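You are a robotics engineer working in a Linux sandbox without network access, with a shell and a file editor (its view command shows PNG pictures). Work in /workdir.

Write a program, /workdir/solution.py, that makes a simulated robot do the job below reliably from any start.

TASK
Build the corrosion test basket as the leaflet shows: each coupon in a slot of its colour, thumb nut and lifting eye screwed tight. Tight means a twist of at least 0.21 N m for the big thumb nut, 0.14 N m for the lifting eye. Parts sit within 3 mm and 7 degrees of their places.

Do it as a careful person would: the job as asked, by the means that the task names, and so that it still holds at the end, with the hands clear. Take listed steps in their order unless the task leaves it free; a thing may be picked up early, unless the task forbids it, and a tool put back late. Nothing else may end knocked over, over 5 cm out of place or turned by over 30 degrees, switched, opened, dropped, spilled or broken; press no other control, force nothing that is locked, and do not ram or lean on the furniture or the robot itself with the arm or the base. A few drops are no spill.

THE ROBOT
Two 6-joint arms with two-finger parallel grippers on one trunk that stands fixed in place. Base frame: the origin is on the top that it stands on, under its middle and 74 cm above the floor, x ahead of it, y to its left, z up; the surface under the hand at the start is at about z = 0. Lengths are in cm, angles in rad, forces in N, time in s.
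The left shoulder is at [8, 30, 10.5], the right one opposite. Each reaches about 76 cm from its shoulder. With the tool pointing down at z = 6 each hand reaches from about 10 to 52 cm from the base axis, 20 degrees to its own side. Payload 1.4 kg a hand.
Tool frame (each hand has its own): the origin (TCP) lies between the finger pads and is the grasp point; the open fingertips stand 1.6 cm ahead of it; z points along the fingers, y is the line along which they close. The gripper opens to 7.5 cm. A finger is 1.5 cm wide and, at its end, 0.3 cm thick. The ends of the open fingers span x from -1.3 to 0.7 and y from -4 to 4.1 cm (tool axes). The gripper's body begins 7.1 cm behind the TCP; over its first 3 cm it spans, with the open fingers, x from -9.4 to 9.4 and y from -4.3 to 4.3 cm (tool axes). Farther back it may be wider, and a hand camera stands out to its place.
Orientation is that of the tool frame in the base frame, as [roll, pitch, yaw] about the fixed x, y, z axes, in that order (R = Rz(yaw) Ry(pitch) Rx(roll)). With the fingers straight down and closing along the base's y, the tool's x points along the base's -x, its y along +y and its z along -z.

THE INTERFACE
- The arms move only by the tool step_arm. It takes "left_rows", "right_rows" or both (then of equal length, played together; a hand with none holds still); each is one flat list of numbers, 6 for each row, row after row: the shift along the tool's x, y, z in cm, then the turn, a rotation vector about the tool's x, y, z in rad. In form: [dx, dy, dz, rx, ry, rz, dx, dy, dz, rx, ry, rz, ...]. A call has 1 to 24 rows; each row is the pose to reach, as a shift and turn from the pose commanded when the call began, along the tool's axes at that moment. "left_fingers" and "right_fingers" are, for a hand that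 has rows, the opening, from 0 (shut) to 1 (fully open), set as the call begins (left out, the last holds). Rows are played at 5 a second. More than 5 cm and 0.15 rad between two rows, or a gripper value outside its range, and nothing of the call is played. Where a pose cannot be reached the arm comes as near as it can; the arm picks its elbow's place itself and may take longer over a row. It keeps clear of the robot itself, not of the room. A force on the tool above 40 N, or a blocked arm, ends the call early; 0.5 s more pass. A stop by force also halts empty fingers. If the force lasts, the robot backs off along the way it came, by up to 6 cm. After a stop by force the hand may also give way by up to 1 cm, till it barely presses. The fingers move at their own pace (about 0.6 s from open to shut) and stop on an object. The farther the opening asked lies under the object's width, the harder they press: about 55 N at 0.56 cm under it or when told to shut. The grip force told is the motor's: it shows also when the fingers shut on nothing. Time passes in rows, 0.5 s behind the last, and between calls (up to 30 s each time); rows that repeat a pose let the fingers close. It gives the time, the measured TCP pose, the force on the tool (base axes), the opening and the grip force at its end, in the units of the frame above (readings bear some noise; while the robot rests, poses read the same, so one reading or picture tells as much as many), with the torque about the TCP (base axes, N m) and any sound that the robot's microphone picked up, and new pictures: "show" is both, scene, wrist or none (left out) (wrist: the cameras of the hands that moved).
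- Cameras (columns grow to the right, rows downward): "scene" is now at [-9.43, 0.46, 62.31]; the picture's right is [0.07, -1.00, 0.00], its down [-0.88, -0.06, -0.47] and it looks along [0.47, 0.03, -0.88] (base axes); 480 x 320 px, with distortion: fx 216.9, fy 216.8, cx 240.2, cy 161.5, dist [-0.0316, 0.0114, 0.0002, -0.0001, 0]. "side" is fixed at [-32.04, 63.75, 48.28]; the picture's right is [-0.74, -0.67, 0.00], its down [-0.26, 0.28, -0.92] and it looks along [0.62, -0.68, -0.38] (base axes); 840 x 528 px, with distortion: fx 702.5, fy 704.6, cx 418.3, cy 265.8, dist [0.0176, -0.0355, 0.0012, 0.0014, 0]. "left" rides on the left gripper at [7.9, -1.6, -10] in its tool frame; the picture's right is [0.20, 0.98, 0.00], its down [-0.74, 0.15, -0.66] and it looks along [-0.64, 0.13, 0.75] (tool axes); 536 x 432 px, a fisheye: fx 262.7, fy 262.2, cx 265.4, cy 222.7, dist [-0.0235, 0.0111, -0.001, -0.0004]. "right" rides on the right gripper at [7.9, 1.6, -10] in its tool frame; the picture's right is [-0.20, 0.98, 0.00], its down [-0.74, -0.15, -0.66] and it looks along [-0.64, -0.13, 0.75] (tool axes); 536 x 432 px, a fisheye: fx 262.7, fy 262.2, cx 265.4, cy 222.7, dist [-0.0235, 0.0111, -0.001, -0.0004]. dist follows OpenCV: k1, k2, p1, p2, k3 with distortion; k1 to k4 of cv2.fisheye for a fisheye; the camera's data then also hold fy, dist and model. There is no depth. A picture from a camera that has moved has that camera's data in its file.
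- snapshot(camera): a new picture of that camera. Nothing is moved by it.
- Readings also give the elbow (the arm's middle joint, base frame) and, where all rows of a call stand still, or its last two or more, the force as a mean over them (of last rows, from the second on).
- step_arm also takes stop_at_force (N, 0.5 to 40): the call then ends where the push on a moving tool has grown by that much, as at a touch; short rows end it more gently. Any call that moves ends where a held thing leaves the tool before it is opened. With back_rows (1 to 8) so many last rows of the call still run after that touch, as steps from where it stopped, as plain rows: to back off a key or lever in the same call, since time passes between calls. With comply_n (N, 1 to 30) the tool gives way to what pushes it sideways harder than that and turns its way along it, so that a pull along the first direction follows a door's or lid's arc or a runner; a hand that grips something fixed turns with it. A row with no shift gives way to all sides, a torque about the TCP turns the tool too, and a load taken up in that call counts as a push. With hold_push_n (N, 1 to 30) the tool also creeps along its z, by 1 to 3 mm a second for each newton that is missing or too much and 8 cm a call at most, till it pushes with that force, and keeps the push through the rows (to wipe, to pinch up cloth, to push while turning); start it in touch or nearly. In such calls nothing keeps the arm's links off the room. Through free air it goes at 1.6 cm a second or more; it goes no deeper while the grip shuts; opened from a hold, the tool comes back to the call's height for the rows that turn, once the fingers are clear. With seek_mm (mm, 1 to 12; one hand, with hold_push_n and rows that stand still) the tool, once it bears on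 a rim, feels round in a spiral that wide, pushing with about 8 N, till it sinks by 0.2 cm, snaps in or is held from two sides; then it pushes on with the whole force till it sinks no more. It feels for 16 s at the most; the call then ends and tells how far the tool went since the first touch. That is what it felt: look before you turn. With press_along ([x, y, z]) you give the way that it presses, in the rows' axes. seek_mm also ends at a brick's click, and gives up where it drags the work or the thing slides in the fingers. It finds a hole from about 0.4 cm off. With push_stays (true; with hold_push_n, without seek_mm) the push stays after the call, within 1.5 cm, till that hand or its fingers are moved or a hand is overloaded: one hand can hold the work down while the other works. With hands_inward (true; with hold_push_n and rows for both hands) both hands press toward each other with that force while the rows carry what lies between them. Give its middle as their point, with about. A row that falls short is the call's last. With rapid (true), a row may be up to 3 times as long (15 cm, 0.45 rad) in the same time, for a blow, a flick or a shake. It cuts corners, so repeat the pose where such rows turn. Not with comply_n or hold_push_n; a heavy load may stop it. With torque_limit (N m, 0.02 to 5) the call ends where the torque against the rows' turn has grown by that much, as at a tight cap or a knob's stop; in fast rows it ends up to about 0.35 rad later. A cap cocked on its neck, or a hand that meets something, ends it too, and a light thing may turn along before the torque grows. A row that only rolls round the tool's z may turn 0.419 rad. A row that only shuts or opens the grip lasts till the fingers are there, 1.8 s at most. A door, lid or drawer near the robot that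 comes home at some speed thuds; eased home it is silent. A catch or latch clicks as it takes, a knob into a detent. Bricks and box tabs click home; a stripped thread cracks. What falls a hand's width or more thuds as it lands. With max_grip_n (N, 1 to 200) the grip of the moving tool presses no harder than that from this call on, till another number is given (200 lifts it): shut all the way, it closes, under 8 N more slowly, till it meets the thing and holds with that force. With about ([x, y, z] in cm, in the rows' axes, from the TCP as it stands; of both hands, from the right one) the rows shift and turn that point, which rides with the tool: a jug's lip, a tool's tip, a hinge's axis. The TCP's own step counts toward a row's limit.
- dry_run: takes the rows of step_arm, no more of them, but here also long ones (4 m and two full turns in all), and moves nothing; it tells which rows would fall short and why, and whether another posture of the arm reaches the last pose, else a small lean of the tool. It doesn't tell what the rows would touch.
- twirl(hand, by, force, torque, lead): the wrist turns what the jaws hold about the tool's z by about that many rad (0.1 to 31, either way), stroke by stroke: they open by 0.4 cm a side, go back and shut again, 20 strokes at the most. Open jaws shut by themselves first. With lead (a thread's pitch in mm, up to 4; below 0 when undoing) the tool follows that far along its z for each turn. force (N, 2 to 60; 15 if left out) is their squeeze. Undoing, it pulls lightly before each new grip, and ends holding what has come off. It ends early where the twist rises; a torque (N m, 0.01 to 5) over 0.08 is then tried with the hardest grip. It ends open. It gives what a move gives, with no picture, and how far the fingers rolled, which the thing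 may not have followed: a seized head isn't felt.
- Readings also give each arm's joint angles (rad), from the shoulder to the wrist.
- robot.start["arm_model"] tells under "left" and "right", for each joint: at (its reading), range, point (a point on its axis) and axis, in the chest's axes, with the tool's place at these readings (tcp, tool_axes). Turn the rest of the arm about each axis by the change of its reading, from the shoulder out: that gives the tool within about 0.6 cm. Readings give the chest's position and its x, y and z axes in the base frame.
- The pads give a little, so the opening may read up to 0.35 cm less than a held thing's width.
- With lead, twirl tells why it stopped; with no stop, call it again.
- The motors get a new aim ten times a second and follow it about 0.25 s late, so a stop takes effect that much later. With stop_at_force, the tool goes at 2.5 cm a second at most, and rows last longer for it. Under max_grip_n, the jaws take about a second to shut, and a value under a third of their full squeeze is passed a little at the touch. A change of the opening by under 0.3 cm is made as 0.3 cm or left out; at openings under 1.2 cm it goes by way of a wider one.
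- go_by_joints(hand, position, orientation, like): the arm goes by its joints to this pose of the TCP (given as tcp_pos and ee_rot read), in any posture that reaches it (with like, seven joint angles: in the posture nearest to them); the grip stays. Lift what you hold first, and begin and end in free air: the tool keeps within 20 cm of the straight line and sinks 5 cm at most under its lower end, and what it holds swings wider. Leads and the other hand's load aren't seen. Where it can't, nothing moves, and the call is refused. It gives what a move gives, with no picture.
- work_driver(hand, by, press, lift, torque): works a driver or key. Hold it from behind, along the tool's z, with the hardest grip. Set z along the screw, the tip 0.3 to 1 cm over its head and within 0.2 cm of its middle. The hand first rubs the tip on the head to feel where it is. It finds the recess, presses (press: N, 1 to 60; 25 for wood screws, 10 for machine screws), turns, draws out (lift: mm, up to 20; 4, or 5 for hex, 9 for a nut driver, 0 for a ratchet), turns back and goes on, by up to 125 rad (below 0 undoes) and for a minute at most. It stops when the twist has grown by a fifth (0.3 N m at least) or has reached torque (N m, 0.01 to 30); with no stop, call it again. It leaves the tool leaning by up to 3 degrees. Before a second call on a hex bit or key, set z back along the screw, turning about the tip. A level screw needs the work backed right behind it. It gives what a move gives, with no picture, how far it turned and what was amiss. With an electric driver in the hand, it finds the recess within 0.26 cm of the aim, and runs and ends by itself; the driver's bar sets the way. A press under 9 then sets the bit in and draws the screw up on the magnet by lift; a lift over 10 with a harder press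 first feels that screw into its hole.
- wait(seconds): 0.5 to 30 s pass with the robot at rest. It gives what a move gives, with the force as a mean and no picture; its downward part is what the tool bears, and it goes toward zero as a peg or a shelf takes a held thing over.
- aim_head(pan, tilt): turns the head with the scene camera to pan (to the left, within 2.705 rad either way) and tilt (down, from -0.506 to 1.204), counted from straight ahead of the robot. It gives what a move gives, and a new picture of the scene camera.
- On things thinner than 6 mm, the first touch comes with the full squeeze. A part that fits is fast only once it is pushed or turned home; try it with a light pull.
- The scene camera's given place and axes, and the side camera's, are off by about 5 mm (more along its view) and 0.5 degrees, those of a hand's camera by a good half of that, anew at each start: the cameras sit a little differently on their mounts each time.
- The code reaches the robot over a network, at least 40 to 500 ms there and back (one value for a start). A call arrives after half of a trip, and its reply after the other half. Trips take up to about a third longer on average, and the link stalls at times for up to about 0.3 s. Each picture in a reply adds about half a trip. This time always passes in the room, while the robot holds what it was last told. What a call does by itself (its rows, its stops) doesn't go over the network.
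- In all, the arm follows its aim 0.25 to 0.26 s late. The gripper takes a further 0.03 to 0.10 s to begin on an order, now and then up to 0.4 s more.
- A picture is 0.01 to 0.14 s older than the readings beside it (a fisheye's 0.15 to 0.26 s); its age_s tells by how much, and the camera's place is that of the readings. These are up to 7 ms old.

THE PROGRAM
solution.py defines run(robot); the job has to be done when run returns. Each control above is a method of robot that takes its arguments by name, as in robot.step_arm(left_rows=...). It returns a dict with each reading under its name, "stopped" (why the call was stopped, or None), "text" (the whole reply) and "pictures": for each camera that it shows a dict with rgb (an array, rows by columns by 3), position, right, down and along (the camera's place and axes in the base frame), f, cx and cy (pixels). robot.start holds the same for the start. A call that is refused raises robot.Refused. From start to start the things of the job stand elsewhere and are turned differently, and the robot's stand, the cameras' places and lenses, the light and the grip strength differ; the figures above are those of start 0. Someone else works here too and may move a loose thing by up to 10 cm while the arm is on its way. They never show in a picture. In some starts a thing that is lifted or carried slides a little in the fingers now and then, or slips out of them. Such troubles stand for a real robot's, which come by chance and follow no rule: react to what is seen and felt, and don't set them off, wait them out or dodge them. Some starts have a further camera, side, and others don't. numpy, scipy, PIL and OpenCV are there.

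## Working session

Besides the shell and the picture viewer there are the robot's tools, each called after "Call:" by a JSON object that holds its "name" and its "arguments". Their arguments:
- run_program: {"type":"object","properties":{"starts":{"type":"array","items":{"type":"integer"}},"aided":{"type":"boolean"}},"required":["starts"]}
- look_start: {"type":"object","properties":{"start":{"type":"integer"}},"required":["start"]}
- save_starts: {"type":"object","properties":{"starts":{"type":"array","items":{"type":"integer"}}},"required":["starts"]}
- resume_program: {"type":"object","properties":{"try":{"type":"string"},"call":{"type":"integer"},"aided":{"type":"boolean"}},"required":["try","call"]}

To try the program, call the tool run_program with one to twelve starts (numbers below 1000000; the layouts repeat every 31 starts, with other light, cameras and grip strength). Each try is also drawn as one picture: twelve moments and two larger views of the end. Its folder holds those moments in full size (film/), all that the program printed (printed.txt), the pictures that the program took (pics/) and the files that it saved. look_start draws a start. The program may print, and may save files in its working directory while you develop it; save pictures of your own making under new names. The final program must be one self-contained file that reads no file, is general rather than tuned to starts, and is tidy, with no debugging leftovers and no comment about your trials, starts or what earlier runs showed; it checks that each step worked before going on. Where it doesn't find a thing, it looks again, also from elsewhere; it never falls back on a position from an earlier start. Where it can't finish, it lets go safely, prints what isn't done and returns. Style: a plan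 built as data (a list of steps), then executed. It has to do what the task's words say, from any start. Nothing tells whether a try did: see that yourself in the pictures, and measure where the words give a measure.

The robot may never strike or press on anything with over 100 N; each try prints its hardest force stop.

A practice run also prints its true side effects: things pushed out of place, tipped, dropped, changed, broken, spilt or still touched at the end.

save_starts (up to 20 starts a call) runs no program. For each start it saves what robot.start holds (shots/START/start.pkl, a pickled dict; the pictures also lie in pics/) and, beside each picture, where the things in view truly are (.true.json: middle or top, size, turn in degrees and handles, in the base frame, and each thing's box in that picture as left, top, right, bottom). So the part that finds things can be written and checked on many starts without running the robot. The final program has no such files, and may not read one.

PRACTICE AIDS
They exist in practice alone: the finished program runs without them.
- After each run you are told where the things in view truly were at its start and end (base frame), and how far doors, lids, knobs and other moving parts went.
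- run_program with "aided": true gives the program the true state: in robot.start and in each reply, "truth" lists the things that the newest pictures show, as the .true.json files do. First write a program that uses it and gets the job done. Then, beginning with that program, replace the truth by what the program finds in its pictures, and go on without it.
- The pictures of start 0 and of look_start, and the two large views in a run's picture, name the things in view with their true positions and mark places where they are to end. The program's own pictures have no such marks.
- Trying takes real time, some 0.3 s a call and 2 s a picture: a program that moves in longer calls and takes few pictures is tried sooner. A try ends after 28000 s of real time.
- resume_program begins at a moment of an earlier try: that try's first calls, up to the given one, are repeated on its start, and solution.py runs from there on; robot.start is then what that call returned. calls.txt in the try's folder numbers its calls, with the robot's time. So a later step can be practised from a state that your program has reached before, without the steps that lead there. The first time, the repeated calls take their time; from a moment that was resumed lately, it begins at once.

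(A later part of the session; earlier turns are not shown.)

```bash
cd /workdir && cat src/e1_parts.py src/e2_survey.py
```

```text
# ---------------------------------------------------------------- the parts
# Each part has its origin in the middle of its underside, z up.

REDDER, BLUER, PALER = (0.7, -0.7, 0), (-0.7, 0, 0.7), (1.2, 0, -0.9)
AXIS = np.zeros(3)
ROD_TOP = 14.8
SLOT_RADIUS, HOLE_RADIUS, PIN = 3.6, 4.6, polar(4.2, -PI / 2)
HOLE_ANGLES = (90 * DEG, 210 * DEG, 330 * DEG)
EYE_RING = 3.06


def finger_edges(gap):
    edges = []
    for side in (1, -1):
        corners = (FINGER_OUTLINE + [0, gap / 2, 0]) * [1, side, 1]
        for i, (count, trim) in enumerate(((8, 0.4), (7, 0.3), (1, 0), (3, 0.25), (10, 0.4))):
            edges.append(line(corners[i], corners[i + 1], None, count, trim))
    return np.concatenate(edges)


def hand_solids(gap):
    hulls = [ConvexHull((np.array(piece) + [0, gap / 2, 0]) * [1, side, 1]).equations * [1, 1, 1, -1]
             for piece in FINGER_PIECES for side in (1, -1)]
    return hulls + [block((-10, -6, -20), (1.2, 6, -6.6))]


def unhidden(eye, edges, *solids):
    edges = np.concatenate(edges)
    return edges[~hidden(eye, edges[:, :3], solids, 0.0)]


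def rod_edges(eye):
    return np.r_[flanks(eye, AXIS, 0.4, 1.8, 11.5, None, 16), flanks(eye, AXIS, 0.365, 12.0, ROD_TOP - 0.1, None, 10),
                 near_arc(eye, (0, 0, ROD_TOP), 0.34, None, 4, 0.55, far=True)]


def foot_edges(eye):
    pin = [flanks(eye, PIN, 0.28, 1.5, 3.0, REDDER, 4), near_arc(eye, PIN + 1.5 * UP, 0.28, REDDER, 3, 0.6),
           near_arc(eye, PIN + 3.0 * UP, 0.26, REDDER, 4, 0.6, far=True)]
    plate = unhidden(eye, [ring((0, 0, 1.5), 5.985, RED, 60)] + pin, prism(0.55, 1.6, ROD_TOP))
    return np.r_[plate, rod_edges(eye)]


def carrier_marks():
    z, inner, outer, half = 1.82, 2.446, 4.76, 0.73
    mark = np.concatenate(
        [line((inner, -half, z), (outer, -half, z), dark(BLUE)), line((outer, half, z), (inner, half, z), dark(BLUE))]
        + [line((x, a, z), (x, b, z), dark(BLUE), 1) for x, a, b in
           ((outer, -half, -0.3), (outer, 0.3, half), (inner, half, 0.3), (inner, -0.3, -half))])
    return np.concatenate([placed(at(0, 0, 0, i * PI / 3), mark) for i in range(6)]
                          + [ring(polar(HOLE_RADIUS, a, z), 0.894, dark(GREY), 16) for a in HOLE_ANGLES]
                          + [ring(PIN + z * UP, 0.755, REDDER, 20), ring((0, 0, 1.8), 5.6, RED, 48)])


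CARRIER_MARKS = carrier_marks()


def carrier_edges(eye):
    return np.r_[unhidden(eye, [CARRIER_MARKS], prism(1.3, 1.8, 3.65)), ring((0, 0, 3.6), 0.45, dark(GREY), 12)]


def keeper_edges(eye):
    """From low down it is not seen against the bench, and its holes do not show."""
    low = eye[2] < 0.6 * norm(eye[:2])
    plate = [ring((0, 0, 0.8), 5.6, None if low else RED, 48)]
    if low:
        hub = [flanks(eye, AXIS, 1.19, 0.9, 2.4, None, 8), near_arc(eye, 0.8 * UP, 1.19, None, 12)]
    else:
        plate += [ring(polar(HOLE_RADIUS, a, 0.8), 0.4, dark(GREY), 12) for a in HOLE_ANGLES]
        hub = [ring((0, 0, 2.4), 0.45, dark(GREY), 12), near_arc(eye, (0, 0, 2.4), 1.19, GREY, 6)]
    return np.concatenate([unhidden(eye, plate, prism(1.3, 0.8, 2.45))] + hub)


def tube_edges(eye, radius, height, mix, bore):
    if eye[2] < 0:
        return placed(end_for_end(height), tube_edges(apply(end_for_end(height), eye), radius, height, mix, bore))
    side = np.r_[flanks(eye, AXIS, radius, 0, height, mix, max(1, int(2.5 * height))), near_arc(eye, 0.04 * UP, radius, mix, 10)]
    if eye[2] < height:
        return np.r_[side, near_arc(eye, height * UP, radius, dark(mix), 10)]
    return np.r_[side, near_arc(eye, height * UP, radius, mix, 14, far=True),
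                 near_arc(eye, height * UP, radius, GREY, 10), ring(height * UP, bore, dark(GREY), 10)]


def sleeve_edges(eye):
    return tube_edges(eye, 0.89, 3.98, BLUER, 0.47)


def nut_edges(eye):
    return tube_edges(eye, 1.57, 1.29, dark(BLUE), 0.425)


def washer_edges(eye):
    return np.r_[ring(0.5 * UP, 1.24, GREY, 24), ring(0.5 * UP, 0.5, dark(GREY), 12)]


def guard_edges(eye):
    return np.r_[flanks(eye, AXIS, 0.5, 0.15, 7.0, None, 14), near_arc(eye, 0.05 * UP, 0.45, None, 5, 0.6),
                 near_arc(eye, 7.05 * UP, 0.5, GREY, 5), near_arc(eye, 8.05 * UP, 0.15, None, 1, 0.1, far=True)]


def lying_guard_edges(eye):
    """The lit part of a guard rod that lies, with the tip that tells one end from the other."""
    side, below = np.cross(UP, eye) / norm(eye[:2]), eye[2] < 0
    tip = [r * side + z * UP for r, z in ((0.25, 7.3), (0.23, 7.75), (0.08, 8.2), (-0.08, 8.2), (-0.23, 7.75), (-0.25, 7.3))]
    return np.concatenate([flanks(eye, AXIS, 0.43, 0.15, 7.0, GREY, 12),
                           near_arc(eye, AXIS, 0.43, dark(GREY) if below else GREY, 6, 0.6, far=below)]
                          + [line(a, b, GREY, 2, 0.05) for a, b in zip(tip, tip[1:])])


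def coupon_edges(eye):
    """The edges of the coupon's outline."""
    half, centre = np.array([0.99, 0.145, 3.5]), 3.5 * UP
    facing = lambda axis, sign: sign * (eye - centre)[axis] > half[axis]
    edges = []
    for along, a, b in ((0, 1, 2), (1, 2, 0), (2, 0, 1)):
        for sa in (1, -1):
            for sb in (1, -1):
                if facing(a, sa) != facing(b, sb):
                    middle, run = centre.copy(), np.eye(3)[along] * half[along]
                    middle[[a, b]] += sa * half[a], sb * half[b]
                    edges.append(line(middle - run, middle + run, None, (8, 6, 14)[along], (0.2, 0.1, 0.2)[along]))
    return np.concatenate(edges)


def eye_edges(eye):
    """The collar's outline, its underside, and the outline of the ring: a hoop of round bar in the xz plane."""
    a = np.arange(28) * 2 * PI / 28
    radial, along = np.c_[np.cos(a), 0 * a, np.sin(a)], np.c_[-np.sin(a), 0 * a, np.cos(a)]
    core = EYE_RING * UP + 1.235 * radial
    outward = np.cross(along, eye - core)
    outward *= 0.37 / np.linalg.norm(outward, axis=1, keepdims=True)
    hoop = np.r_[edge_rows(core + outward, along, PALER), edge_rows(core - outward, -along, PALER)]
    face = block((-1.5, -0.35, 1.6), (1.5, 0.35, 2.4))
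    collar = [flanks(eye, AXIS, 1.045, 0, 1.6, PALER, 6), near_arc(eye, AXIS, 1.045, PALER, 10, far=eye[2] < 0)]
    if eye[2] < -2:
        collar += [near_arc(eye, AXIS, 1.045, dark(GREY), 8, 0.6), ring(AXIS, 0.45, dark(GREY), 10)]
    for edges in collar[1:]:
        edges[:, 3:6] *= np.sign(eye[2])
    return np.r_[unhidden(eye, [hoop], prism(1.2, -0.1, 1.95)), unhidden(eye, collar, face)]


def rack_edges(eye):
    corners = [(-12.8, -5.5, 1.8), (12.8, -5.5, 1.8), (12.8, 5.5, 1.8), (-12.8, 5.5, 1.8)]
    return np.concatenate([line(corners[i], corners[(i + 1) % 4], RED, count, 0.4)
                           for i, count in enumerate((40, 20, 40, 20))])


def cylinder(radius, low, high, x=0.0, y=0.0):
    """A block of a part's shape: middle x and y, half length, half width, corner radius, bottom and top."""
    return x, y, 0, 0, radius, low, high


def slab(half_length, half_width, low, high):
    return 0, 0, half_length, half_width, 0, low, high


KINDS = {
    "foot": (foot_edges, [cylinder(6, 0, 1.5), cylinder(0.3, 1.5, 3, *PIN[:2]), cylinder(0.4, 1.5, ROD_TOP)]),
    "carrier": (carrier_edges, [cylinder(5.6, 0, 1.8), cylinder(1.2, 1.8, 3.6)]),
    "sleeve": (sleeve_edges, [cylinder(0.9, 0, 4)]),
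    "coupon": (coupon_edges, [slab(1, 0.15, 0, 7)]),
    "guard": (guard_edges, [cylinder(0.5, 0, 7.1), cylinder(0.3, 7.1, 8.1)]),
    "keeper": (keeper_edges, [cylinder(5.6, 0, 0.8), cylinder(1.2, 0.8, 2.4)]),
    "washer": (washer_edges, [cylinder(1.25, 0, 0.5)]),
    "nut": (nut_edges, [cylinder(1.6, 0, 1.3)]),
    "eye": (eye_edges, [cylinder(1.05, 0, 1.8), slab(1.55, 0.35, 1.8, 4.6)]),
    "rack": (rack_edges, [slab(12.8, 5.5, 0, 1.8)]),
}
# How a part can rest on a level top: the height of its middle, the tilt of its axis, and its roll about that axis.
RESTS = {
    "sleeve": [(2.0, 0, 0), (0.9, PI / 2, 0)],
    "coupon": [(0.15, PI / 2, 0), (1.0, PI / 2, PI / 2)],
    "guard": [(0.5, PI / 2, 0), (4.05, 0, 0)],
    "washer": [(0.25, 0, 0)],
    "nut": [(0.65, 0, 0)],
    "eye": [(0.89, 103 * DEG, 0)],
}
REVERSIBLE = ("sleeve", "coupon")


def lain(kind, places):
    """The pose of a part whose middle, yaw, tilt and roll are given, or a stack of such poses."""
    places = np.asarray(places, float)
    T = np.zeros(places.shape[:-1] + (4, 4))
    T[..., :3, :3], T[..., 3, 3] = Rotation.from_euler("ZXZ", places[..., 3:]).as_matrix(), 1
    T[..., :3, 3] = places[..., :3] - KINDS[kind][1][-1][-1] / 2 * T[..., :3, 2]
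    return T


def at_rest(kind, T):
    """The poses in which a part can rest on the bench at the place T, the usual one first."""
    return [T @ lain(kind, (0, 0, height, 0, tilt, roll)) for height, tilt, roll in RESTS.get(kind, ())] or [T]


def corners(x, y, half_x, half_y, radius, low, high, yaw=0.0, margin=0.0):
    rim = np.array([polar(1, (i + 0.5) * PI / 8) for i in range(16)])
    rim = rim * (radius + margin) + np.sign(rim) * [half_x, half_y, 0]
    return apply(at(x, y, 0, yaw), np.r_[rim + low * UP, rim + (high + margin) * UP])


def distances(points, blocks):
    """Distance from each point to each block; a block's row is followed by its yaw."""
    x, y, half_x, half_y, radius, low, high, yaw = blocks.T
    dx, dy, z = points[..., 0, None] - x, points[..., 1, None] - y, points[..., 2, None]
    u, v = np.abs(dx * np.cos(yaw) + dy * np.sin(yaw)) - half_x, np.abs(dy * np.cos(yaw) - dx * np.sin(yaw)) - half_y
    level = np.hypot(np.maximum(u, 0), np.maximum(v, 0)) + np.minimum(np.maximum(u, v), 0) - radius
    upright = np.maximum(low - z, z - high)
    return np.hypot(np.maximum(level, 0), np.maximum(upright, 0)) + np.minimum(np.maximum(level, upright), 0)


class Thing:
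    """A part or the rack. Its pose is kept relative to what bears it: another thing, a hand, or the bench (None).

    posture is the way it rests on the bench: its pose relative to the place under its middle.
    origin and target, each a relative pose and a bearer, tell where a hand took it and is to put it."""

    def __init__(self, name, kind, local, bearer=None):
        self.name, self.kind, self.local, self.bearer = name, kind, local, bearer
        self.edges, self.shape = KINDS[kind]
        self.sighted, self.posture, self.mishaps = False, np.eye(4), 0
        self.origin = self.target = None

    @property
    def held(self):
        return self.bearer is not None and not isinstance(self.bearer, Thing)

    @property
    def pose(self):
        return self.local if self.bearer is None else self.bearer.pose @ self.local

    @property
    def grounded(self):
        """Its pose without the error in the height at which it was seen on the bench."""
        return self.pose if self.bearer else moved(self.pose, -(self.pose @ inv(self.posture))[2, 3] * UP)

    @property
    def middle(self):
        return apply(self.pose, (self.shape[-1][-1] if self.kind != "foot" else 2) / 2 * UP)

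    @property
    def lying(self):
        return tilt_of(self.pose) > 0.3

    @property
    def root(self):
        return self.bearer.root if isinstance(self.bearer, Thing) else self

    def reverse(self):
        """Takes its other end for its top."""
        turn = end_for_end(self.shape[-1][-1])
        self.local, self.posture = self.local @ turn, self.posture @ turn

    def solids(self, T):
        return [solid_at(T, prism(r, low, high, x, y) if r else block((-hx, -hy, low), (hx, hy, high)))
                for x, y, hx, hy, r, low, high in self.shape]

    def blocks(self):
        T = self.pose
        if self.lying:
            balls = self.balls()
            return [(*cylinder(r, z - r, z + r, x, y), 0) for (x, y, z), r in zip(apply(T, balls[:, :3]), 1.2 * balls[:, 3])]
        return [(*apply(T, (x, y, 0))[:2], hx, hy, r, low + T[2, 3], high + T[2, 3], yaw_of(T))
                for x, y, hx, hy, r, low, high in self.shape]

    def balls(self):
        """Balls along the rims of its blocks, in its own axes."""
        balls = []
        for x, y, hx, hy, r, low, high in self.shape:
            size = min(max(hy, r), (high - low) / 2, 0.9)
            count = 1 if r <= size else int(4 * r) + 2
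            plan = [polar(r - size, 2 * PI * i / count) for i in range(count)] if r else [(hx - size, 0, 0), (size - hx, 0, 0)]
            for z in np.linspace(low + size, high - size, int((high - low - 2 * size) / 1.2 + 1.8)):
                balls += [(x + px, y + py, z, size) for px, py, _ in plan]
        return np.array(balls)


# ---------------------------------------------------------------- finding things by their colours
# A colour is told by its brightness, redness and greenness, as logarithms and relative to the bench top.

PALETTE = {"bench": (0, 0, 0), "shade": (-0.4, 0, 0), "white": (0.55, 0.42, 0.22), "grey": (0.15, 0.31, 0.13),
           "dark": (-0.6, 0.33, 0.15), "blue": (-0.42, -0.5, -0.29), "purple": (-0.32, 0.35, -0.21),
           "warm": (0.1, 0.9, 0.45)}
# The height at which a thing shows its colours, its radius there, and the least share of each group of colours.
LOOKS = {
    "rack": (1.8, 5.4, [(0.6, "purple")]),
    "carrier": (1.8, 5.4, [(0.5, "white"), (0.08, "warm"), (0.9, "white", "warm", "grey", "dark")]),
    "foot": (1.5, 5.7, [(0.92, "white")]),
    "keeper": (0.8, 5.4, [(0.9, "grey")]),
    "sleeve": (2.0, 1.0, [(0.8, "blue")]),
    "nut": (0.8, 1.5, [(0.9, "dark")]),
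    "eye": (1.0, 1.9, [(0.55, "white", "grey"), (0.08, "white")]),
}
BACKGROUND = ("bench", "shade", "purple")
BUILT_ON = [(0.95, "white", "grey", "warm", "dark", "blue")]
CELL, MAP_CORNER = 0.4, np.array([-10.0, -60.0])
MAP = np.stack(np.meshgrid(*[MAP_CORNER[i] + CELL * np.arange(n) for i, n in enumerate((200, 320))], indexing="ij"), -1)


def disc(radius):
    reach = np.arange(-int(radius / CELL), int(radius / CELL) + 1) * CELL
    return (np.hypot(*np.meshgrid(reach, reach)) <= radius).astype(np.uint8)


def cells_of(points):
    index = np.rint((np.asarray(points)[..., :2] - MAP_CORNER) / CELL).astype(int)
    return tuple(np.clip(index[..., i], 0, MAP.shape[i] - 1) for i in range(2))


class Survey:
    """A view with each pixel put to a colour of the palette, or marked as part of a known thing."""

    NAMES = list(PALETTE) + ["known"]

    def __init__(self, view):
        self.view = view
        logs = np.log(cv2.GaussianBlur(view.rgb, (0, 0), 0.5) + 4)
        rows, cols, inside = self.pixels_of(0.0)
        top = logs[rows, cols][inside]
        blueness = top[:, 2] - top[:, 0]
        bench = np.median(top[blueness > np.percentile(blueness, 97) - 0.15], 0)
        red, green, blue = np.moveaxis(logs - bench, -1, 0)
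        tones = np.stack([green, red - blue, green - blue], -1)
        misfit = (((tones[:, :, None] - list(PALETTE.values())) * [0.55, 1, 1.3]) ** 2).sum(-1)
        self.colours = misfit.argmin(-1).astype(np.uint8)

    def pixels_of(self, height):
        uv = self.view.project(np.dstack([MAP, np.full(MAP.shape[:2], height)]))
        rows, cols = (np.clip(np.rint(uv[..., 1 - i]).astype(int), 0, self.view.rgb.shape[i] - 1) for i in range(2))
        return rows, cols, self.view.inside(uv)

    def among(self, names):
        return np.isin(np.arange(len(self.NAMES)), [self.NAMES.index(name) for name in names])[self.colours]

    def cover(self, points, but=()):
        """Marks the pixels that the hull of these points covers, but for those of some colours."""
        if (apply(inv(self.view.pose), points)[:, 2] > 0).all():
            hull = cv2.convexHull(np.rint(self.view.project(points)).astype(np.int32))
            inside = cv2.fillConvexPoly(np.zeros_like(self.colours), hull, 1) > 0
            self.colours[inside & ~self.among(but)] = self.NAMES.index("known")

    def explain(self, blocks, margin=0.7, but=()):
        for row in blocks:
            self.cover(corners(*row, margin), but)

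    def ignore_wide(self, point, width):
        """Marks whatever is neither bench nor rack, and would be wider than this at the distance of the point."""
        radius = width / 2 * self.view.focal[0] / norm(point - self.view.pose[:3, 3])
        solid = ~self.among((*BACKGROUND, "known"))
        cores = cv2.distanceTransform(solid.astype(np.uint8), cv2.DIST_L2, 5) > radius
        near = cv2.distanceTransform((~cores).astype(np.uint8), cv2.DIST_L2, 5) < 1.6 * radius
        self.colours[near & solid] = self.NAMES.index("known")

    def mask(self, height, *names):
        """The map's cells that show one of these colours."""
        rows, cols, inside = self.pixels_of(height)
        return self.among(names)[rows, cols] & inside

    def share(self, height, radius, *names):
        kernel = disc(radius).astype(np.float32)
        return cv2.filter2D(self.mask(height, *names).astype(np.float32), -1, kernel / kernel.sum())

    def likeness(self, kind, top):
        """How much each cell looks like a thing of this kind, built on up to top, with bare bench around it."""
        height, radius, groups = (top, 5.4, BUILT_ON) if top else LOOKS[kind]
        unknown = np.maximum(1 - self.share(height, radius, "known"), 0.3)
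        within = np.prod([np.minimum(self.share(height, radius, *names) / unknown / least, 1) for least, *names in groups], 0)
        within *= 0.3 + 0.7 * unknown
        middle = self.share(height, radius + 0.5, *{name for _, *names in groups for name in names})
        if kind == "rack":
            return within * middle
        inner, outer = disc(radius + 1.0).sum(), disc(radius + 2.6).sum()
        bare = [self.share(height, radius + more, "bench", "shade", "blue", "known") for more in (1.0, 2.6)]
        around = (bare[1] * outer - bare[0] * inner) / (outer - inner)
        return within * (0.7 + 0.3 * middle) * np.clip((around - 0.4) / 0.5, 0.2, 1)

    def candidates(self, kind, top=None, count=4):
        """Places where a thing of this kind may stand, the likeliest first, with their likeness."""
        likeness, found = self.likeness(kind, top) * (np.abs(MAP[..., 0] - 30) < 32) * (np.abs(MAP[..., 1]) < 50), []
        while len(found) < count and likeness.max() > 0.1:
            cell = np.unravel_index(likeness.argmax(), likeness.shape)
            found.append((self.rack_at(MAP[cell]) if kind == "rack" else at(*MAP[cell]), likeness[cell]))
            likeness[np.linalg.norm(MAP - MAP[cell], axis=2) < 2 * LOOKS[kind][1] + 1] = 0
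        return found

    def rack_at(self, xy):
        purple = cv2.morphologyEx(self.mask(1.8, "purple").astype(np.uint8), cv2.MORPH_OPEN, disc(0.5))
        patches = cv2.connectedComponents(cv2.morphologyEx(purple, cv2.MORPH_CLOSE, disc(2.0)))[1]
        points = MAP[(patches == patches[cells_of(xy)]) & (purple > 0)]
        middle, (length, width), degrees = cv2.minAreaRect(np.r_[points, [xy]].astype(np.float32))
        return at(*middle, 0, wrap(degrees * DEG + (PI / 2 if width > length else 0), PI))

    def is_bare(self, xy):
        return self.share(0.8, 1.2, "bench", "shade")[cells_of(xy)] > 0.95

    def clutter(self):
        """Each cell's distance from whatever stands on the bench, ahead of the robot, and is not known."""
        taken = self.mask(0.0, *self.NAMES[2:-1]) & (MAP[..., 0] > 16)
        taken = cv2.morphologyEx(taken.astype(np.uint8), cv2.MORPH_OPEN, disc(0.9))
        return CELL * cv2.distanceTransform(1 - taken, cv2.DIST_L2, 5)
```

```bash
cd /workdir && cat src/e3_fallen.py src/f_arm.py src/g_bench.py
```

```text
# ---------------------------------------------------------------- finding a small part, however it lies

COLOURS = {"rack": set(), "sleeve": {"blue"}, "coupon": {"warm", "dark"}, "nut": {"dark"},
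           "carrier": {"white", "warm", "dark"},
           **{kind: {"white", "grey"} for kind in ("foot", "keeper", "guard", "washer", "eye")}}


def skin(kind, count=300):
    """Points spread over a part's surface, and normals as long as the area that each stands for."""
    hulls = [ConvexHull(corners(*row)) for row in KINDS[kind][1]]
    triangles = np.concatenate([hull.points[hull.simplices] for hull in hulls])
    normals = np.concatenate([hull.equations[:, :3] for hull in hulls])
    areas = np.linalg.norm(np.cross(triangles[:, 1] - triangles[:, 0], triangles[:, 2] - triangles[:, 0]), axis=1) / 2
    chosen = np.searchsorted(np.cumsum(areas), (np.arange(count) + 0.5) / count * areas.sum())
    shares = np.random.default_rng(0).dirichlet((1, 1, 1), count)
    return (shares[..., None] * triangles[chosen]).sum(1), normals[chosen] * areas.sum() / count


def patches(survey, kind, near, earlier=None):
    """Places that show about as much of a part's colours as the part would; those near a given place first."""
    mask = survey.mask(1.0, *COLOURS[kind])
    if earlier:
        mask &= ~earlier.mask(1.0, *COLOURS[kind])
    _, _, stats, middles = cv2.connectedComponentsWithStats(cv2.morphologyEx(mask.astype(np.uint8), cv2.MORPH_OPEN, np.ones((2, 2))))
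    ratios = stats[1:, cv2.CC_STAT_AREA] * CELL ** 2 / (np.linalg.norm(skin(kind)[1], axis=1).sum() / 3)
    places = MAP_CORNER + CELL * middles[1:, ::-1]
    likeness = np.minimum(ratios, 2 / ratios).clip(0, 1) / (1 + np.linalg.norm(places - near[:2], axis=1) / 25)
    return [places[i] for i in np.argsort(-likeness) if likeness[i] > 0.08]


class Silhouettes:
    """Finds the pose in which a part covers most of its own colours, and least of others, in a few surveys."""

    def __init__(self, kind, surveys):
        self.kind, self.random = kind, np.random.default_rng(0)
        self.points, self.normals = skin(kind)
        worth = np.array([(name in COLOURS[kind]) - (name in BACKGROUND) for name in Survey.NAMES], np.float32)
        self.pictures = [(survey.view, cv2.GaussianBlur(worth[survey.colours], (0, 0), 0.8)) for survey in surveys]

    def match(self, places, every=1):
        """For each place, the solid angle of the part's colours less that of others, and the whole solid angle."""
        poses, net, whole = lain(self.kind, places), 0.0, 0.0
        for view, worth in self.pictures:
            T = inv(view.pose) @ poses
            axes = np.swapaxes(T[:, :3, :3], 1, 2)
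            points = self.points[::every] @ axes + T[:, None, :3, 3]
            angles = np.maximum(-(self.normals[::every] @ axes * points).sum(2), 0) / np.linalg.norm(points, axis=2) ** 3
            uv = view.pixels(points).astype(np.float32)
            net += (angles * cv2.remap(worth, uv[..., 0], uv[..., 1], cv2.INTER_LINEAR)).sum(1)
            whole += angles.sum(1)
        return net, whole

    def climb(self, places, spread):
        """Breeds the best of these places with ever smaller changes. Returns the best one and its match."""
        for round_number in range(14):
            best = places[np.argsort(-self.match(places, 3 if round_number < 7 else 1)[0])[:25]]
            places = np.r_[best, np.repeat(best, 7, 0) + self.random.normal(size=(175, 6)) * spread * 0.8 ** round_number]
        return best[0], *np.ravel(self.match(best[:1]))

    def find(self, xy, tops, span):
        """The part's pose within span of xy, resting on one of the tops or leaning, and how well it matches there."""
        scatter = lambda place, spread: place + self.random.uniform(-1, 1, (1500, 6)) * spread
        level, options = np.array([0.4, 0.4, 0, 0.2, 0, 0]), []
        for top in tops:
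            for height, tilt, roll in RESTS[self.kind]:
                place = self.climb(scatter([*xy, top + height, 0, tilt, roll], [span, span, 0, PI, 0, 0]), level)[0]
                options += [self.climb(scatter(place + [0, 0, 0, half, 0, 0], level)[:200], level / 2) for half in (0, PI)]
        place, net, whole = max(options, key=lambda option: option[1])
        if self.kind in ("coupon", "guard") and len(self.pictures) > 1:
            free = np.array([1, 1, 1, 0.5, 0.5, 0.5 * (self.kind == "coupon")])
            leaning = self.climb(np.r_[scatter(place, 2 * free), scatter([*xy, 3, 0, 1, 0], [2, 2, 2, PI, 0.7, PI * free[5]])], 0.4 * free)
            lowest = apply(lain(self.kind, leaning[0]), self.points)[:, 2].min()
            if leaning[1] > 1.2 * net and -0.8 < lowest < max(tops) + 0.8:
                place, net, whole = leaning
        return lain(self.kind, place), net / whole
# ---------------------------------------------------------------- calibration and motion

class Trouble(Exception):
    """A step did not work out."""


class Calibration:
    """A Kalman filter over both arms' errors and the places of the large things that their cameras see.

    An arm has six joint offsets, three joint compliances and six errors of its camera's mount."""

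    ARM_SPREAD = np.r_[[1.5 * DEG] * 6, 0.1 * DEG, 0.15 * DEG, 0.6 * DEG, 0.16, 0.16, 0.32, [0.004] * 3]
    ARM_MEAN = np.r_[[0] * 6, 0.08 * DEG, 0.1 * DEG, 0.7 * DEG, [0] * 6]
    PLAY = np.diag(np.square([0.09, 0.09, 0.07, 0.003, 0.003, 0.003]))
    LANDMARKS = ("foot", "carrier", "keeper", "rack")

    def __init__(self):
        self.slots = {"left": np.arange(15), "right": np.arange(15, 30)}
        self.slots.update({name: 30 + 3 * i + np.arange(3) for i, name in enumerate(self.LANDMARKS)})
        self.state = np.r_[self.ARM_MEAN, self.ARM_MEAN, np.zeros(12)]
        self.covariance = np.diag(np.r_[self.ARM_SPREAD, self.ARM_SPREAD, np.ones(12)] ** 2)

    def joint_errors(self, side, q, state=None):
        x = (self.state if state is None else state)[self.slots[side]]
        return x[:6] + (x[6:9] * gravity_torques(q)) @ np.eye(6)[1:4]

    def mount_error(self, side, state=None):
        x = (self.state if state is None else state)[self.slots[side]]
        return pose(x[9:12], x[12:])

    def landmark(self, name, state=None):
        x, y, yaw = (self.state if state is None else state)[self.slots[name]]
        return at(x, y, 0, yaw)

    def put(self, name, T, spread=(1.0, 1.0, 0.3)):
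        """Starts afresh with a landmark that is new or has moved."""
        slot = self.slots[name]
        self.state[slot] = T[0, 3], T[1, 3], yaw_of(T)
        self.covariance[slot, :] = self.covariance[:, slot] = 0
        self.covariance[slot, slot] = np.square(spread)

    def jacobian(self, predict, slots):
        back, J = inv(predict(self.state)), np.zeros((6, len(self.state)))
        for i in slots:
            J[:, i] = twist(back @ predict(self.state + 1e-5 * (np.arange(len(self.state)) == i))) / 1e-5
        return J

    def update(self, predict, slots, seen, information, noise, gate=60.0):
        """Takes in that the pose predict(state) was seen; False, and no change, where the two cannot agree."""
        noise = np.linalg.inv(information + 1e-3 * np.eye(6)) + noise
        before = self.state
        for _ in range(2):
            J = self.jacobian(predict, slots)
            surprise = twist(inv(predict(self.state)) @ seen) + J @ (self.state - before)
            expected = J @ self.covariance @ J.T + noise
            gain = self.covariance @ J.T @ np.linalg.inv(expected)
            self.state = before + gain @ surprise
        if surprise @ np.linalg.solve(expected, surprise) > gate:
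            self.state = before
            return False
        self.covariance = self.covariance - gain @ expected @ gain.T
        return True


class Arm:
    """One arm. Poses given to it and told by it are true ones: the calibration is applied here."""

    FRICTION = np.array([5, 9, 10, 10, 9, 6]) * 1e-3
    DITHER = np.array([5, 10, -12, 12, 10, 8]) * 1e-3
    STIFFNESS = np.array([80, 80, 80, 10, 10, 10])
    OPEN = 7.5

    def __init__(self, robot, side, calibration):
        self.robot, self.side, self.calibration = robot, side, calibration
        self.take_in(robot.start)
        self.mount = inv(forward(side, self.read)) @ View(robot.start["pictures"][side]).pose
        self.aim, self.aim_known = self.read, False
        self.droop, self.load, self.parked = np.zeros(6), 0.0, False
        self.handle, self.shunned = None, []

    def take_in(self, reply):
        T = np.eye(4)
        T[:3, :3] = Rotation.from_euler("xyz", reply[self.side + "_ee_rot"]).as_matrix()
        T[:3, 3] = reply[self.side + "_tcp_pos"]
        self.read = inverse(self.side, T)
        self.gap = reply[self.side + "_finger_gap"]
        self.force = np.array(reply[self.side + "_ft_force"])
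        self.torque = np.array(reply[self.side + "_wrist_torque"])

    @property
    def joints(self):
        return self.read + self.calibration.joint_errors(self.side, self.read)

    @property
    def pose(self):
        return forward(self.side, self.joints)

    def camera(self, state=None):
        q = self.read + self.calibration.joint_errors(self.side, self.read, state)
        return forward(self.side, q) @ self.mount @ self.calibration.mount_error(self.side, state)

    def look(self):
        view = View(self.robot.snapshot(camera=self.side)["pictures"][self.side])
        view.pose = self.camera()
        return view

    def reading_for(self, q):
        return q - self.calibration.joint_errors(self.side, q)

    def slack(self, T):
        """How far the joints stay inside their limits at tool pose T, or a stack of poses.

        It is below zero out of reach, and next to none near a posture that the arm has failed to get to."""
        q = self.reading_for(inverse(self.side, T))
        slack = np.minimum(q - JOINT_LOW, JOINT_HIGH - q).min(-1)
        for other in self.shunned:
            slack = np.minimum(slack, np.maximum(np.linalg.norm((q - other) * JOINT_LEVERS, axis=-1) / 10 - 0.5, 0.01))
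        return slack

    def solve(self, T):
        if self.slack(T) < -0.02:
            raise Trouble(f"the {self.side} arm cannot reach a pose")
        return inverse(self.side, T)

    def rows_to(self, start, end, turn):
        """Joint angles from start to end, in steps that are short enough for a row each."""
        rows = np.array([start, end])
        while True:
            poses = forward(self.side, rows)
            steps = np.array([twist(inv(A) @ B) for A, B in zip(poses, poses[1:])])
            if (np.linalg.norm(steps.reshape(-1, 2, 3), axis=2) < [4.5, turn]).all():
                return list(rows[1:])
            rows = np.linspace(start, end, len(rows) + 1)

    def play(self, commands, opening=None, **options):
        """Sends joint commands as rows."""
        commands = np.r_[[self.aim], np.clip(commands, JOINT_LOW + 0.002, JOINT_HIGH - 0.002)]
        turn = 0.4 if options.get("rapid") else 0.135
        rows = [row for start, end in zip(commands, commands[1:]) for row in self.rows_to(start, end, turn)]
        if opening is not None:
            options[self.side + "_fingers"] = float(np.clip(opening / self.OPEN, 0, 1))
        for first in range(0, len(rows), 24):
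            chunk, back = rows[first:first + 24], inv(forward(self.side, self.aim))
            flat = [float(x) for T in forward(self.side, chunk) for x in twist(back @ T)]
            try:
                reply = self.robot.step_arm(**{self.side + "_rows": flat}, **options)
            except self.robot.Refused as refusal:
                raise Trouble(f"a move of the {self.side} arm was refused: {refusal}") from refusal
            self.take_in(reply)
            self.aim = chunk[-1]
            if reply["stopped"] or "out of reach" in reply["text"]:
                self.shunned += [] if reply["stopped"] else [commands[-1]]
                self.aim, self.aim_known = self.read, False
                raise Trouble(f"the {self.side} arm was stopped: {reply['stopped'] or 'out of reach'}")

    def command_for(self, path):
        """The joint commands under which the arm, with what it carries, rests at these true joint angles."""
        path = np.atleast_2d(path)
        heights = forward(self.side, (path[:, None] + 1e-4 * np.eye(7, 6)).reshape(-1, 6))[:, 2, 3].reshape(-1, 7)
        sag = self.load * (heights[:, :6] - heights[:, 6:]) / 1e-4 / 100 / self.STIFFNESS
        return self.reading_for(path) + sag + self.droop

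    def follow(self, path, **options):
        """Goes through true joint angles, leading each joint by what its friction holds back."""
        wanted = self.command_for(path)
        led = wanted + self.FRICTION * np.clip(np.diff(np.r_[[self.joints], path], axis=0) / 0.001, -1, 1)
        self.play(np.r_[led, led[-1:], wanted[-1:]], **options)

    def straight(self, T, start=None, pace=1.5, **options):
        """Moves the tool along a straight line, pace cm a row."""
        start = self.pose if start is None else start
        step = twist(inv(start) @ T)
        count = int(max(norm(step[:3]) / pace, norm(step[3:]) / (0.05 * pace))) + 1
        self.follow([self.solve(between(start, T, (i + 1) / count)) for i in range(count)], **options)

    def miss(self, T, point):
        """How far a point that rides with the tool is from where tool pose T would have it."""
        return apply(self.pose, point) - apply(T, point)

    def settle(self, T, point=AXIS, within=0.12, tries=2):
        """Shakes the joints out of their friction, ever less, until the point is where tool pose T has it."""
        wanted = self.solve(T)
        for attempt in range(tries + (not self.aim_known)):
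            askew = norm(twist(inv(T) @ self.pose)[3:])
            if self.aim_known and norm(self.miss(T, point) * [1, 1, 0.5]) < within and askew < 0.2 * within:
                return
            shakes = [size * (-1) ** i * self.DITHER for i, size in enumerate(np.linspace(2.4, 0.6, 7))] + [0]
            self.play([self.command_for(wanted)[0] + shake for shake in shakes])
            if self.aim_known:
                self.droop = np.clip(self.droop + 0.6 * (wanted - self.joints), -0.04, 0.04)
            else:
                self.aim, self.aim_known, self.droop = self.read, True, np.zeros(6)

    def twisting(self):
        """The clockwise torque that the hand exerts: the mean of the reading and of what the roll joint's lag tells."""
        return (self.torque[2] + (self.read[5] - self.aim[5] - self.FRICTION[5]) * self.STIFFNESS[5]) / 2

    def fingers(self, opening, force=200, rows=3):
        self.play([self.aim] * rows, opening, max_grip_n=force)


# ---------------------------------------------------------------- what is on the bench

RACK_SEATS = {
    **{f"coupon {i + 1}": ("coupon", at(4.2 * i - 10.5, 3.0, 0.4, PI / 2)) for i in range(6)},
    **{f"guard rod {i + 1}": ("guard", at(2.1 + 4.2 * i, -3.2, 0.4)) for i in range(3)},
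    "washer": ("washer", at(-10.5, -3.2, 2.8)),
}
BENCH_TOP, MAST = (*cylinder(200, -5, 0), 0), (*cylinder(3.2, 0, 60, -1.0), 0)
# The bases of the mast and of the arms.
BASES = [(*cylinder(5.4, 0, 5.5), 0), (*cylinder(4.4, 0, 12), 0)] + [
    row for x, y, _ in SHOULDERS.values() for row in ((*cylinder(5.0, 0, 15, x, y), 0), (x, y, 3.7, 10.1, 0, 0, 0.4, 0))]
# What stands on the bench besides the parts is low; farther ahead stand leaflets, which are taller and lean back.
CLUTTER_HEIGHT, LEAFLETS_FROM, LEAFLET_HEIGHT, LEAFLET_LEAN = 17.0, 42.0, 30.0, 0.4
PARKED = np.array([1.5, 0.0, 1.35, 1.3, 0, 0])
MARGINS = (3.0, 2.2, 1.2, 0.7, 0.3)


class Bench:
    """The arms, the things as last seen, and ways to move among them."""

    def __init__(self, robot):
        self.robot = robot
        self.calibration = Calibration()
        self.arms = {side: Arm(robot, side, self.calibration) for side in SHOULDERS}
        self.things = {}
        self.clutter = np.full(MAP.shape[:2], 99.0)
        self.random = np.random.default_rng(0)

    def add(self, name, T):
        """Notes a thing that rests on the bench, roughly in the pose T."""
        thing = self.things[name] = self.things.get(name) or Thing(name, name, T)
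        thing.local, thing.bearer, thing.sighted = T, None, False
        thing.posture = inv(at(*thing.middle[:2], 0, yaw_of(T))) @ T
        if name in Calibration.LANDMARKS:
            self.calibration.put(name, T)
        if name == "rack" and "washer" not in self.things:
            self.things.update({part: Thing(part, kind, seat, thing) for part, (kind, seat) in RACK_SEATS.items()})
        return thing

    def borne_by(self, bearer):
        return [thing for thing in self.things.values() if thing.bearer is bearer]

    def held(self):
        return next((thing for thing in self.things.values() if thing.held), None)

    def family(self, thing):
        return [thing] + [member for child in self.borne_by(thing) for member in self.family(child)]

    def load_of(self, arm):
        return [member for held in self.borne_by(arm) for member in self.family(held)]

    def obstacles(self, arm=None, but=()):
        """The blocks that are in the way, with the parked arm if they are asked for the other one."""
        standing = [thing for thing in self.things.values() if thing not in but and thing.root.bearer is None]
        parked = [(*cylinder(7.5, 0, 42, x, y), 0) for side, (x, y, _) in SHOULDERS.items() if arm and side != arm.side]
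        return np.array([BENCH_TOP, MAST] + BASES + parked + [row for thing in standing for row in thing.blocks()])

    def balls(self, arm, gap):
        """The hand and what it holds as balls in the tool's axes."""
        balls = [hand_balls(arm.side, gap)]
        for thing in self.load_of(arm):
            own = thing.balls()
            balls.append(np.c_[apply(inv(arm.pose) @ thing.pose, own[:, :3]), own[:, 3]])
        return np.concatenate(balls)

    def room(self, poses, balls, blocks):
        """For each pose, how far each ball stays from the blocks and the clutter."""
        points = balls[:, :3] @ np.swapaxes(poses[:, :3, :3], 1, 2) + poses[:, None, :3, 3]
        low, high = points.min((0, 1)) - 5, points.max((0, 1)) + 5
        size = blocks[:, 2:5].sum(1)[:, None]
        near = ((blocks[:, :2] + size > low[:2]) & (blocks[:, :2] - size < high[:2])).all(1) & (blocks[:, 6] > low[2])
        x, y, z = np.moveaxis(points, -1, 0)
        footing = np.stack([np.clip(LEAFLETS_FROM, x - LEAFLET_LEAN * np.abs(z), x), y], -1)
        above = z - np.where(x > LEAFLETS_FROM, LEAFLET_HEIGHT, CLUTTER_HEIGHT)
        free = np.hypot(self.clutter[cells_of(footing)], np.maximum(above, 0))
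        if near.any():
            free = np.minimum(free, distances(points.astype(np.float32), blocks[near].astype(np.float32)).min(2))
        return free - balls[:, 3]

    def route(self, arm, goal, gap, margin):
        """Joint angles to pass on the way to the tool pose goal: straight there, or by way of places higher up.

        The way keeps the margin from everything, except near its ends. None if there is no such way."""
        balls, blocks = self.balls(arm, gap), self.obstacles(arm)
        first, last = arm.joints, arm.solve(goal)
        ends = forward(arm.side, [first, last])
        room = self.room(ends, balls, blocks)

        def free(a, b):
            count = int(norm((b - a) * JOINT_LEVERS) / 1.0) + 2
            poses = forward(arm.side, np.linspace(a, b, count))
            away = np.linalg.norm(poses[:, None, :3, 3] - ends[:, :3, 3], axis=2)
            needed = np.minimum(margin, (np.minimum(room, 1.0).min(1) - 0.2 + 0.09 * margin * away).min(1))
            return all((self.room(poses[i::4], balls, blocks).min(1) >= needed[i::4]).all() for i in range(min(4, count)))

        def above(T, q, rise):
            for lean in (0, 10, 20, 30, 45, 60):
                raised = moved(T, rise * UP)
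                raised[:3, :3] = pose(rotvec=polar(lean * DEG, q[0] - PI / 2))[:3, :3] @ T[:3, :3]
                if arm.slack(raised) > 0.05:
                    return [inverse(arm.side, raised)]
            return []

        def anywhere(q):
            turn = q[0] + self.random.normal(0, 0.3)
            place = SHOULDERS[arm.side] + polar(self.random.uniform(18, 42), turn, self.random.uniform(4, 20))
            T = tool(place, turn + self.random.uniform(-1, 1), self.random.uniform(0.3, 0.9))
            return [inverse(arm.side, T)] if arm.slack(T) > 0.05 else []

        if free(first, last):
            return [last]
        outs, ins = [first], [last]
        for rise in (2, 4, 7, 11, 16, 22) + (None,) * 60:
            for near, far, T in ((outs, ins, ends[0]), (ins, outs, ends[1])):
                for q in above(T, near[0], rise) if rise else anywhere(near[0]):
                    parent = next((way for way in near if free(way[-6:], q)), None)
                    if parent is None:
                        continue
                    near.append(np.r_[parent, q])
                    for other in far:
                        if free(q, other[-6:]):
                            a, b = (near[-1], other) if near is outs else (other, near[-1])
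                            return list(a.reshape(-1, 6)[1:]) + list(b.reshape(-1, 6)[::-1])
        return None

    def go(self, arm, goal, opening=None):
        """Brings the tool to the pose goal, clear of everything, with the other arm out of the way."""
        for other in self.arms.values():
            if other is not arm:
                self.park(other)
        self.travel(arm, goal, opening)

    def travel(self, arm, goal, opening=None, widest=2.2):
        routes = (self.route(arm, goal, max(arm.gap, opening or 0), margin) for margin in MARGINS if margin <= widest)
        route, path, last = next(filter(None, routes), None), [], arm.joints
        if route is None:
            arm.shunned.append(arm.reading_for(arm.solve(goal)))
            raise Trouble(f"the {arm.side} arm finds no free way")
        for q in route:
            count = int(norm((q - last) * JOINT_LEVERS) / (3.0 if arm.load > 8 else 5.5)) + 2
            path += list(last + np.outer(0.5 - 0.5 * np.cos(np.arange(1, count + 1) * PI / count), q - last))
            last = q
        arm.parked = False
        arm.follow(np.array(path), opening=opening)

    def approach(self, arm, goal):
        """A short move, in a straight line if nothing is in the way."""
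        start = arm.pose
        poses = np.array([between(start, goal, share) for share in np.linspace(0, 1, 12)])
        if arm.slack(poses).min() > 0 and self.room(poses, self.balls(arm, arm.gap), self.obstacles(arm)).min() > 0.1:
            if norm(goal[:3, 3] - start[:3, 3]) > 1.5:
                arm.straight(goal)
        else:
            self.travel(arm, goal, widest=1.2)

    def withdraw(self, arm, T, rise):
        """Takes the open fingers off what they held at the tool pose T: upward, or backward where there is more room."""
        balls, blocks, options = self.balls(arm, arm.gap), self.obstacles(arm), []
        for way in (UP, UP - T[:3, 2], -T[:3, 2], -T[:3, 2] * [1, 1, 0] + 0.01 * UP):
            poses = np.array([moved(T, way / norm(way) * far) for far in np.linspace(0.3, rise, 8)])
            poses = poses[np.cumprod(arm.slack(poses) > 0) > 0]
            if len(poses):
                room = self.room(poses, balls, blocks).min(1)
                options.append((min(room.min(), 0.25) * 10 + min(room[-1], 1.0) + len(poses) / 8 - 0.05 * len(options), poses[-1]))
        if options:
            arm.straight(max(options, key=lambda option: option[0])[1], T, pace=0.8)

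    def park(self, arm):
        if not arm.parked:
            self.travel(arm, forward(arm.side, PARKED * [1 if arm.side == "left" else -1, 1, 1, 1, 1, 1]), widest=3.0)
            arm.parked = True
```

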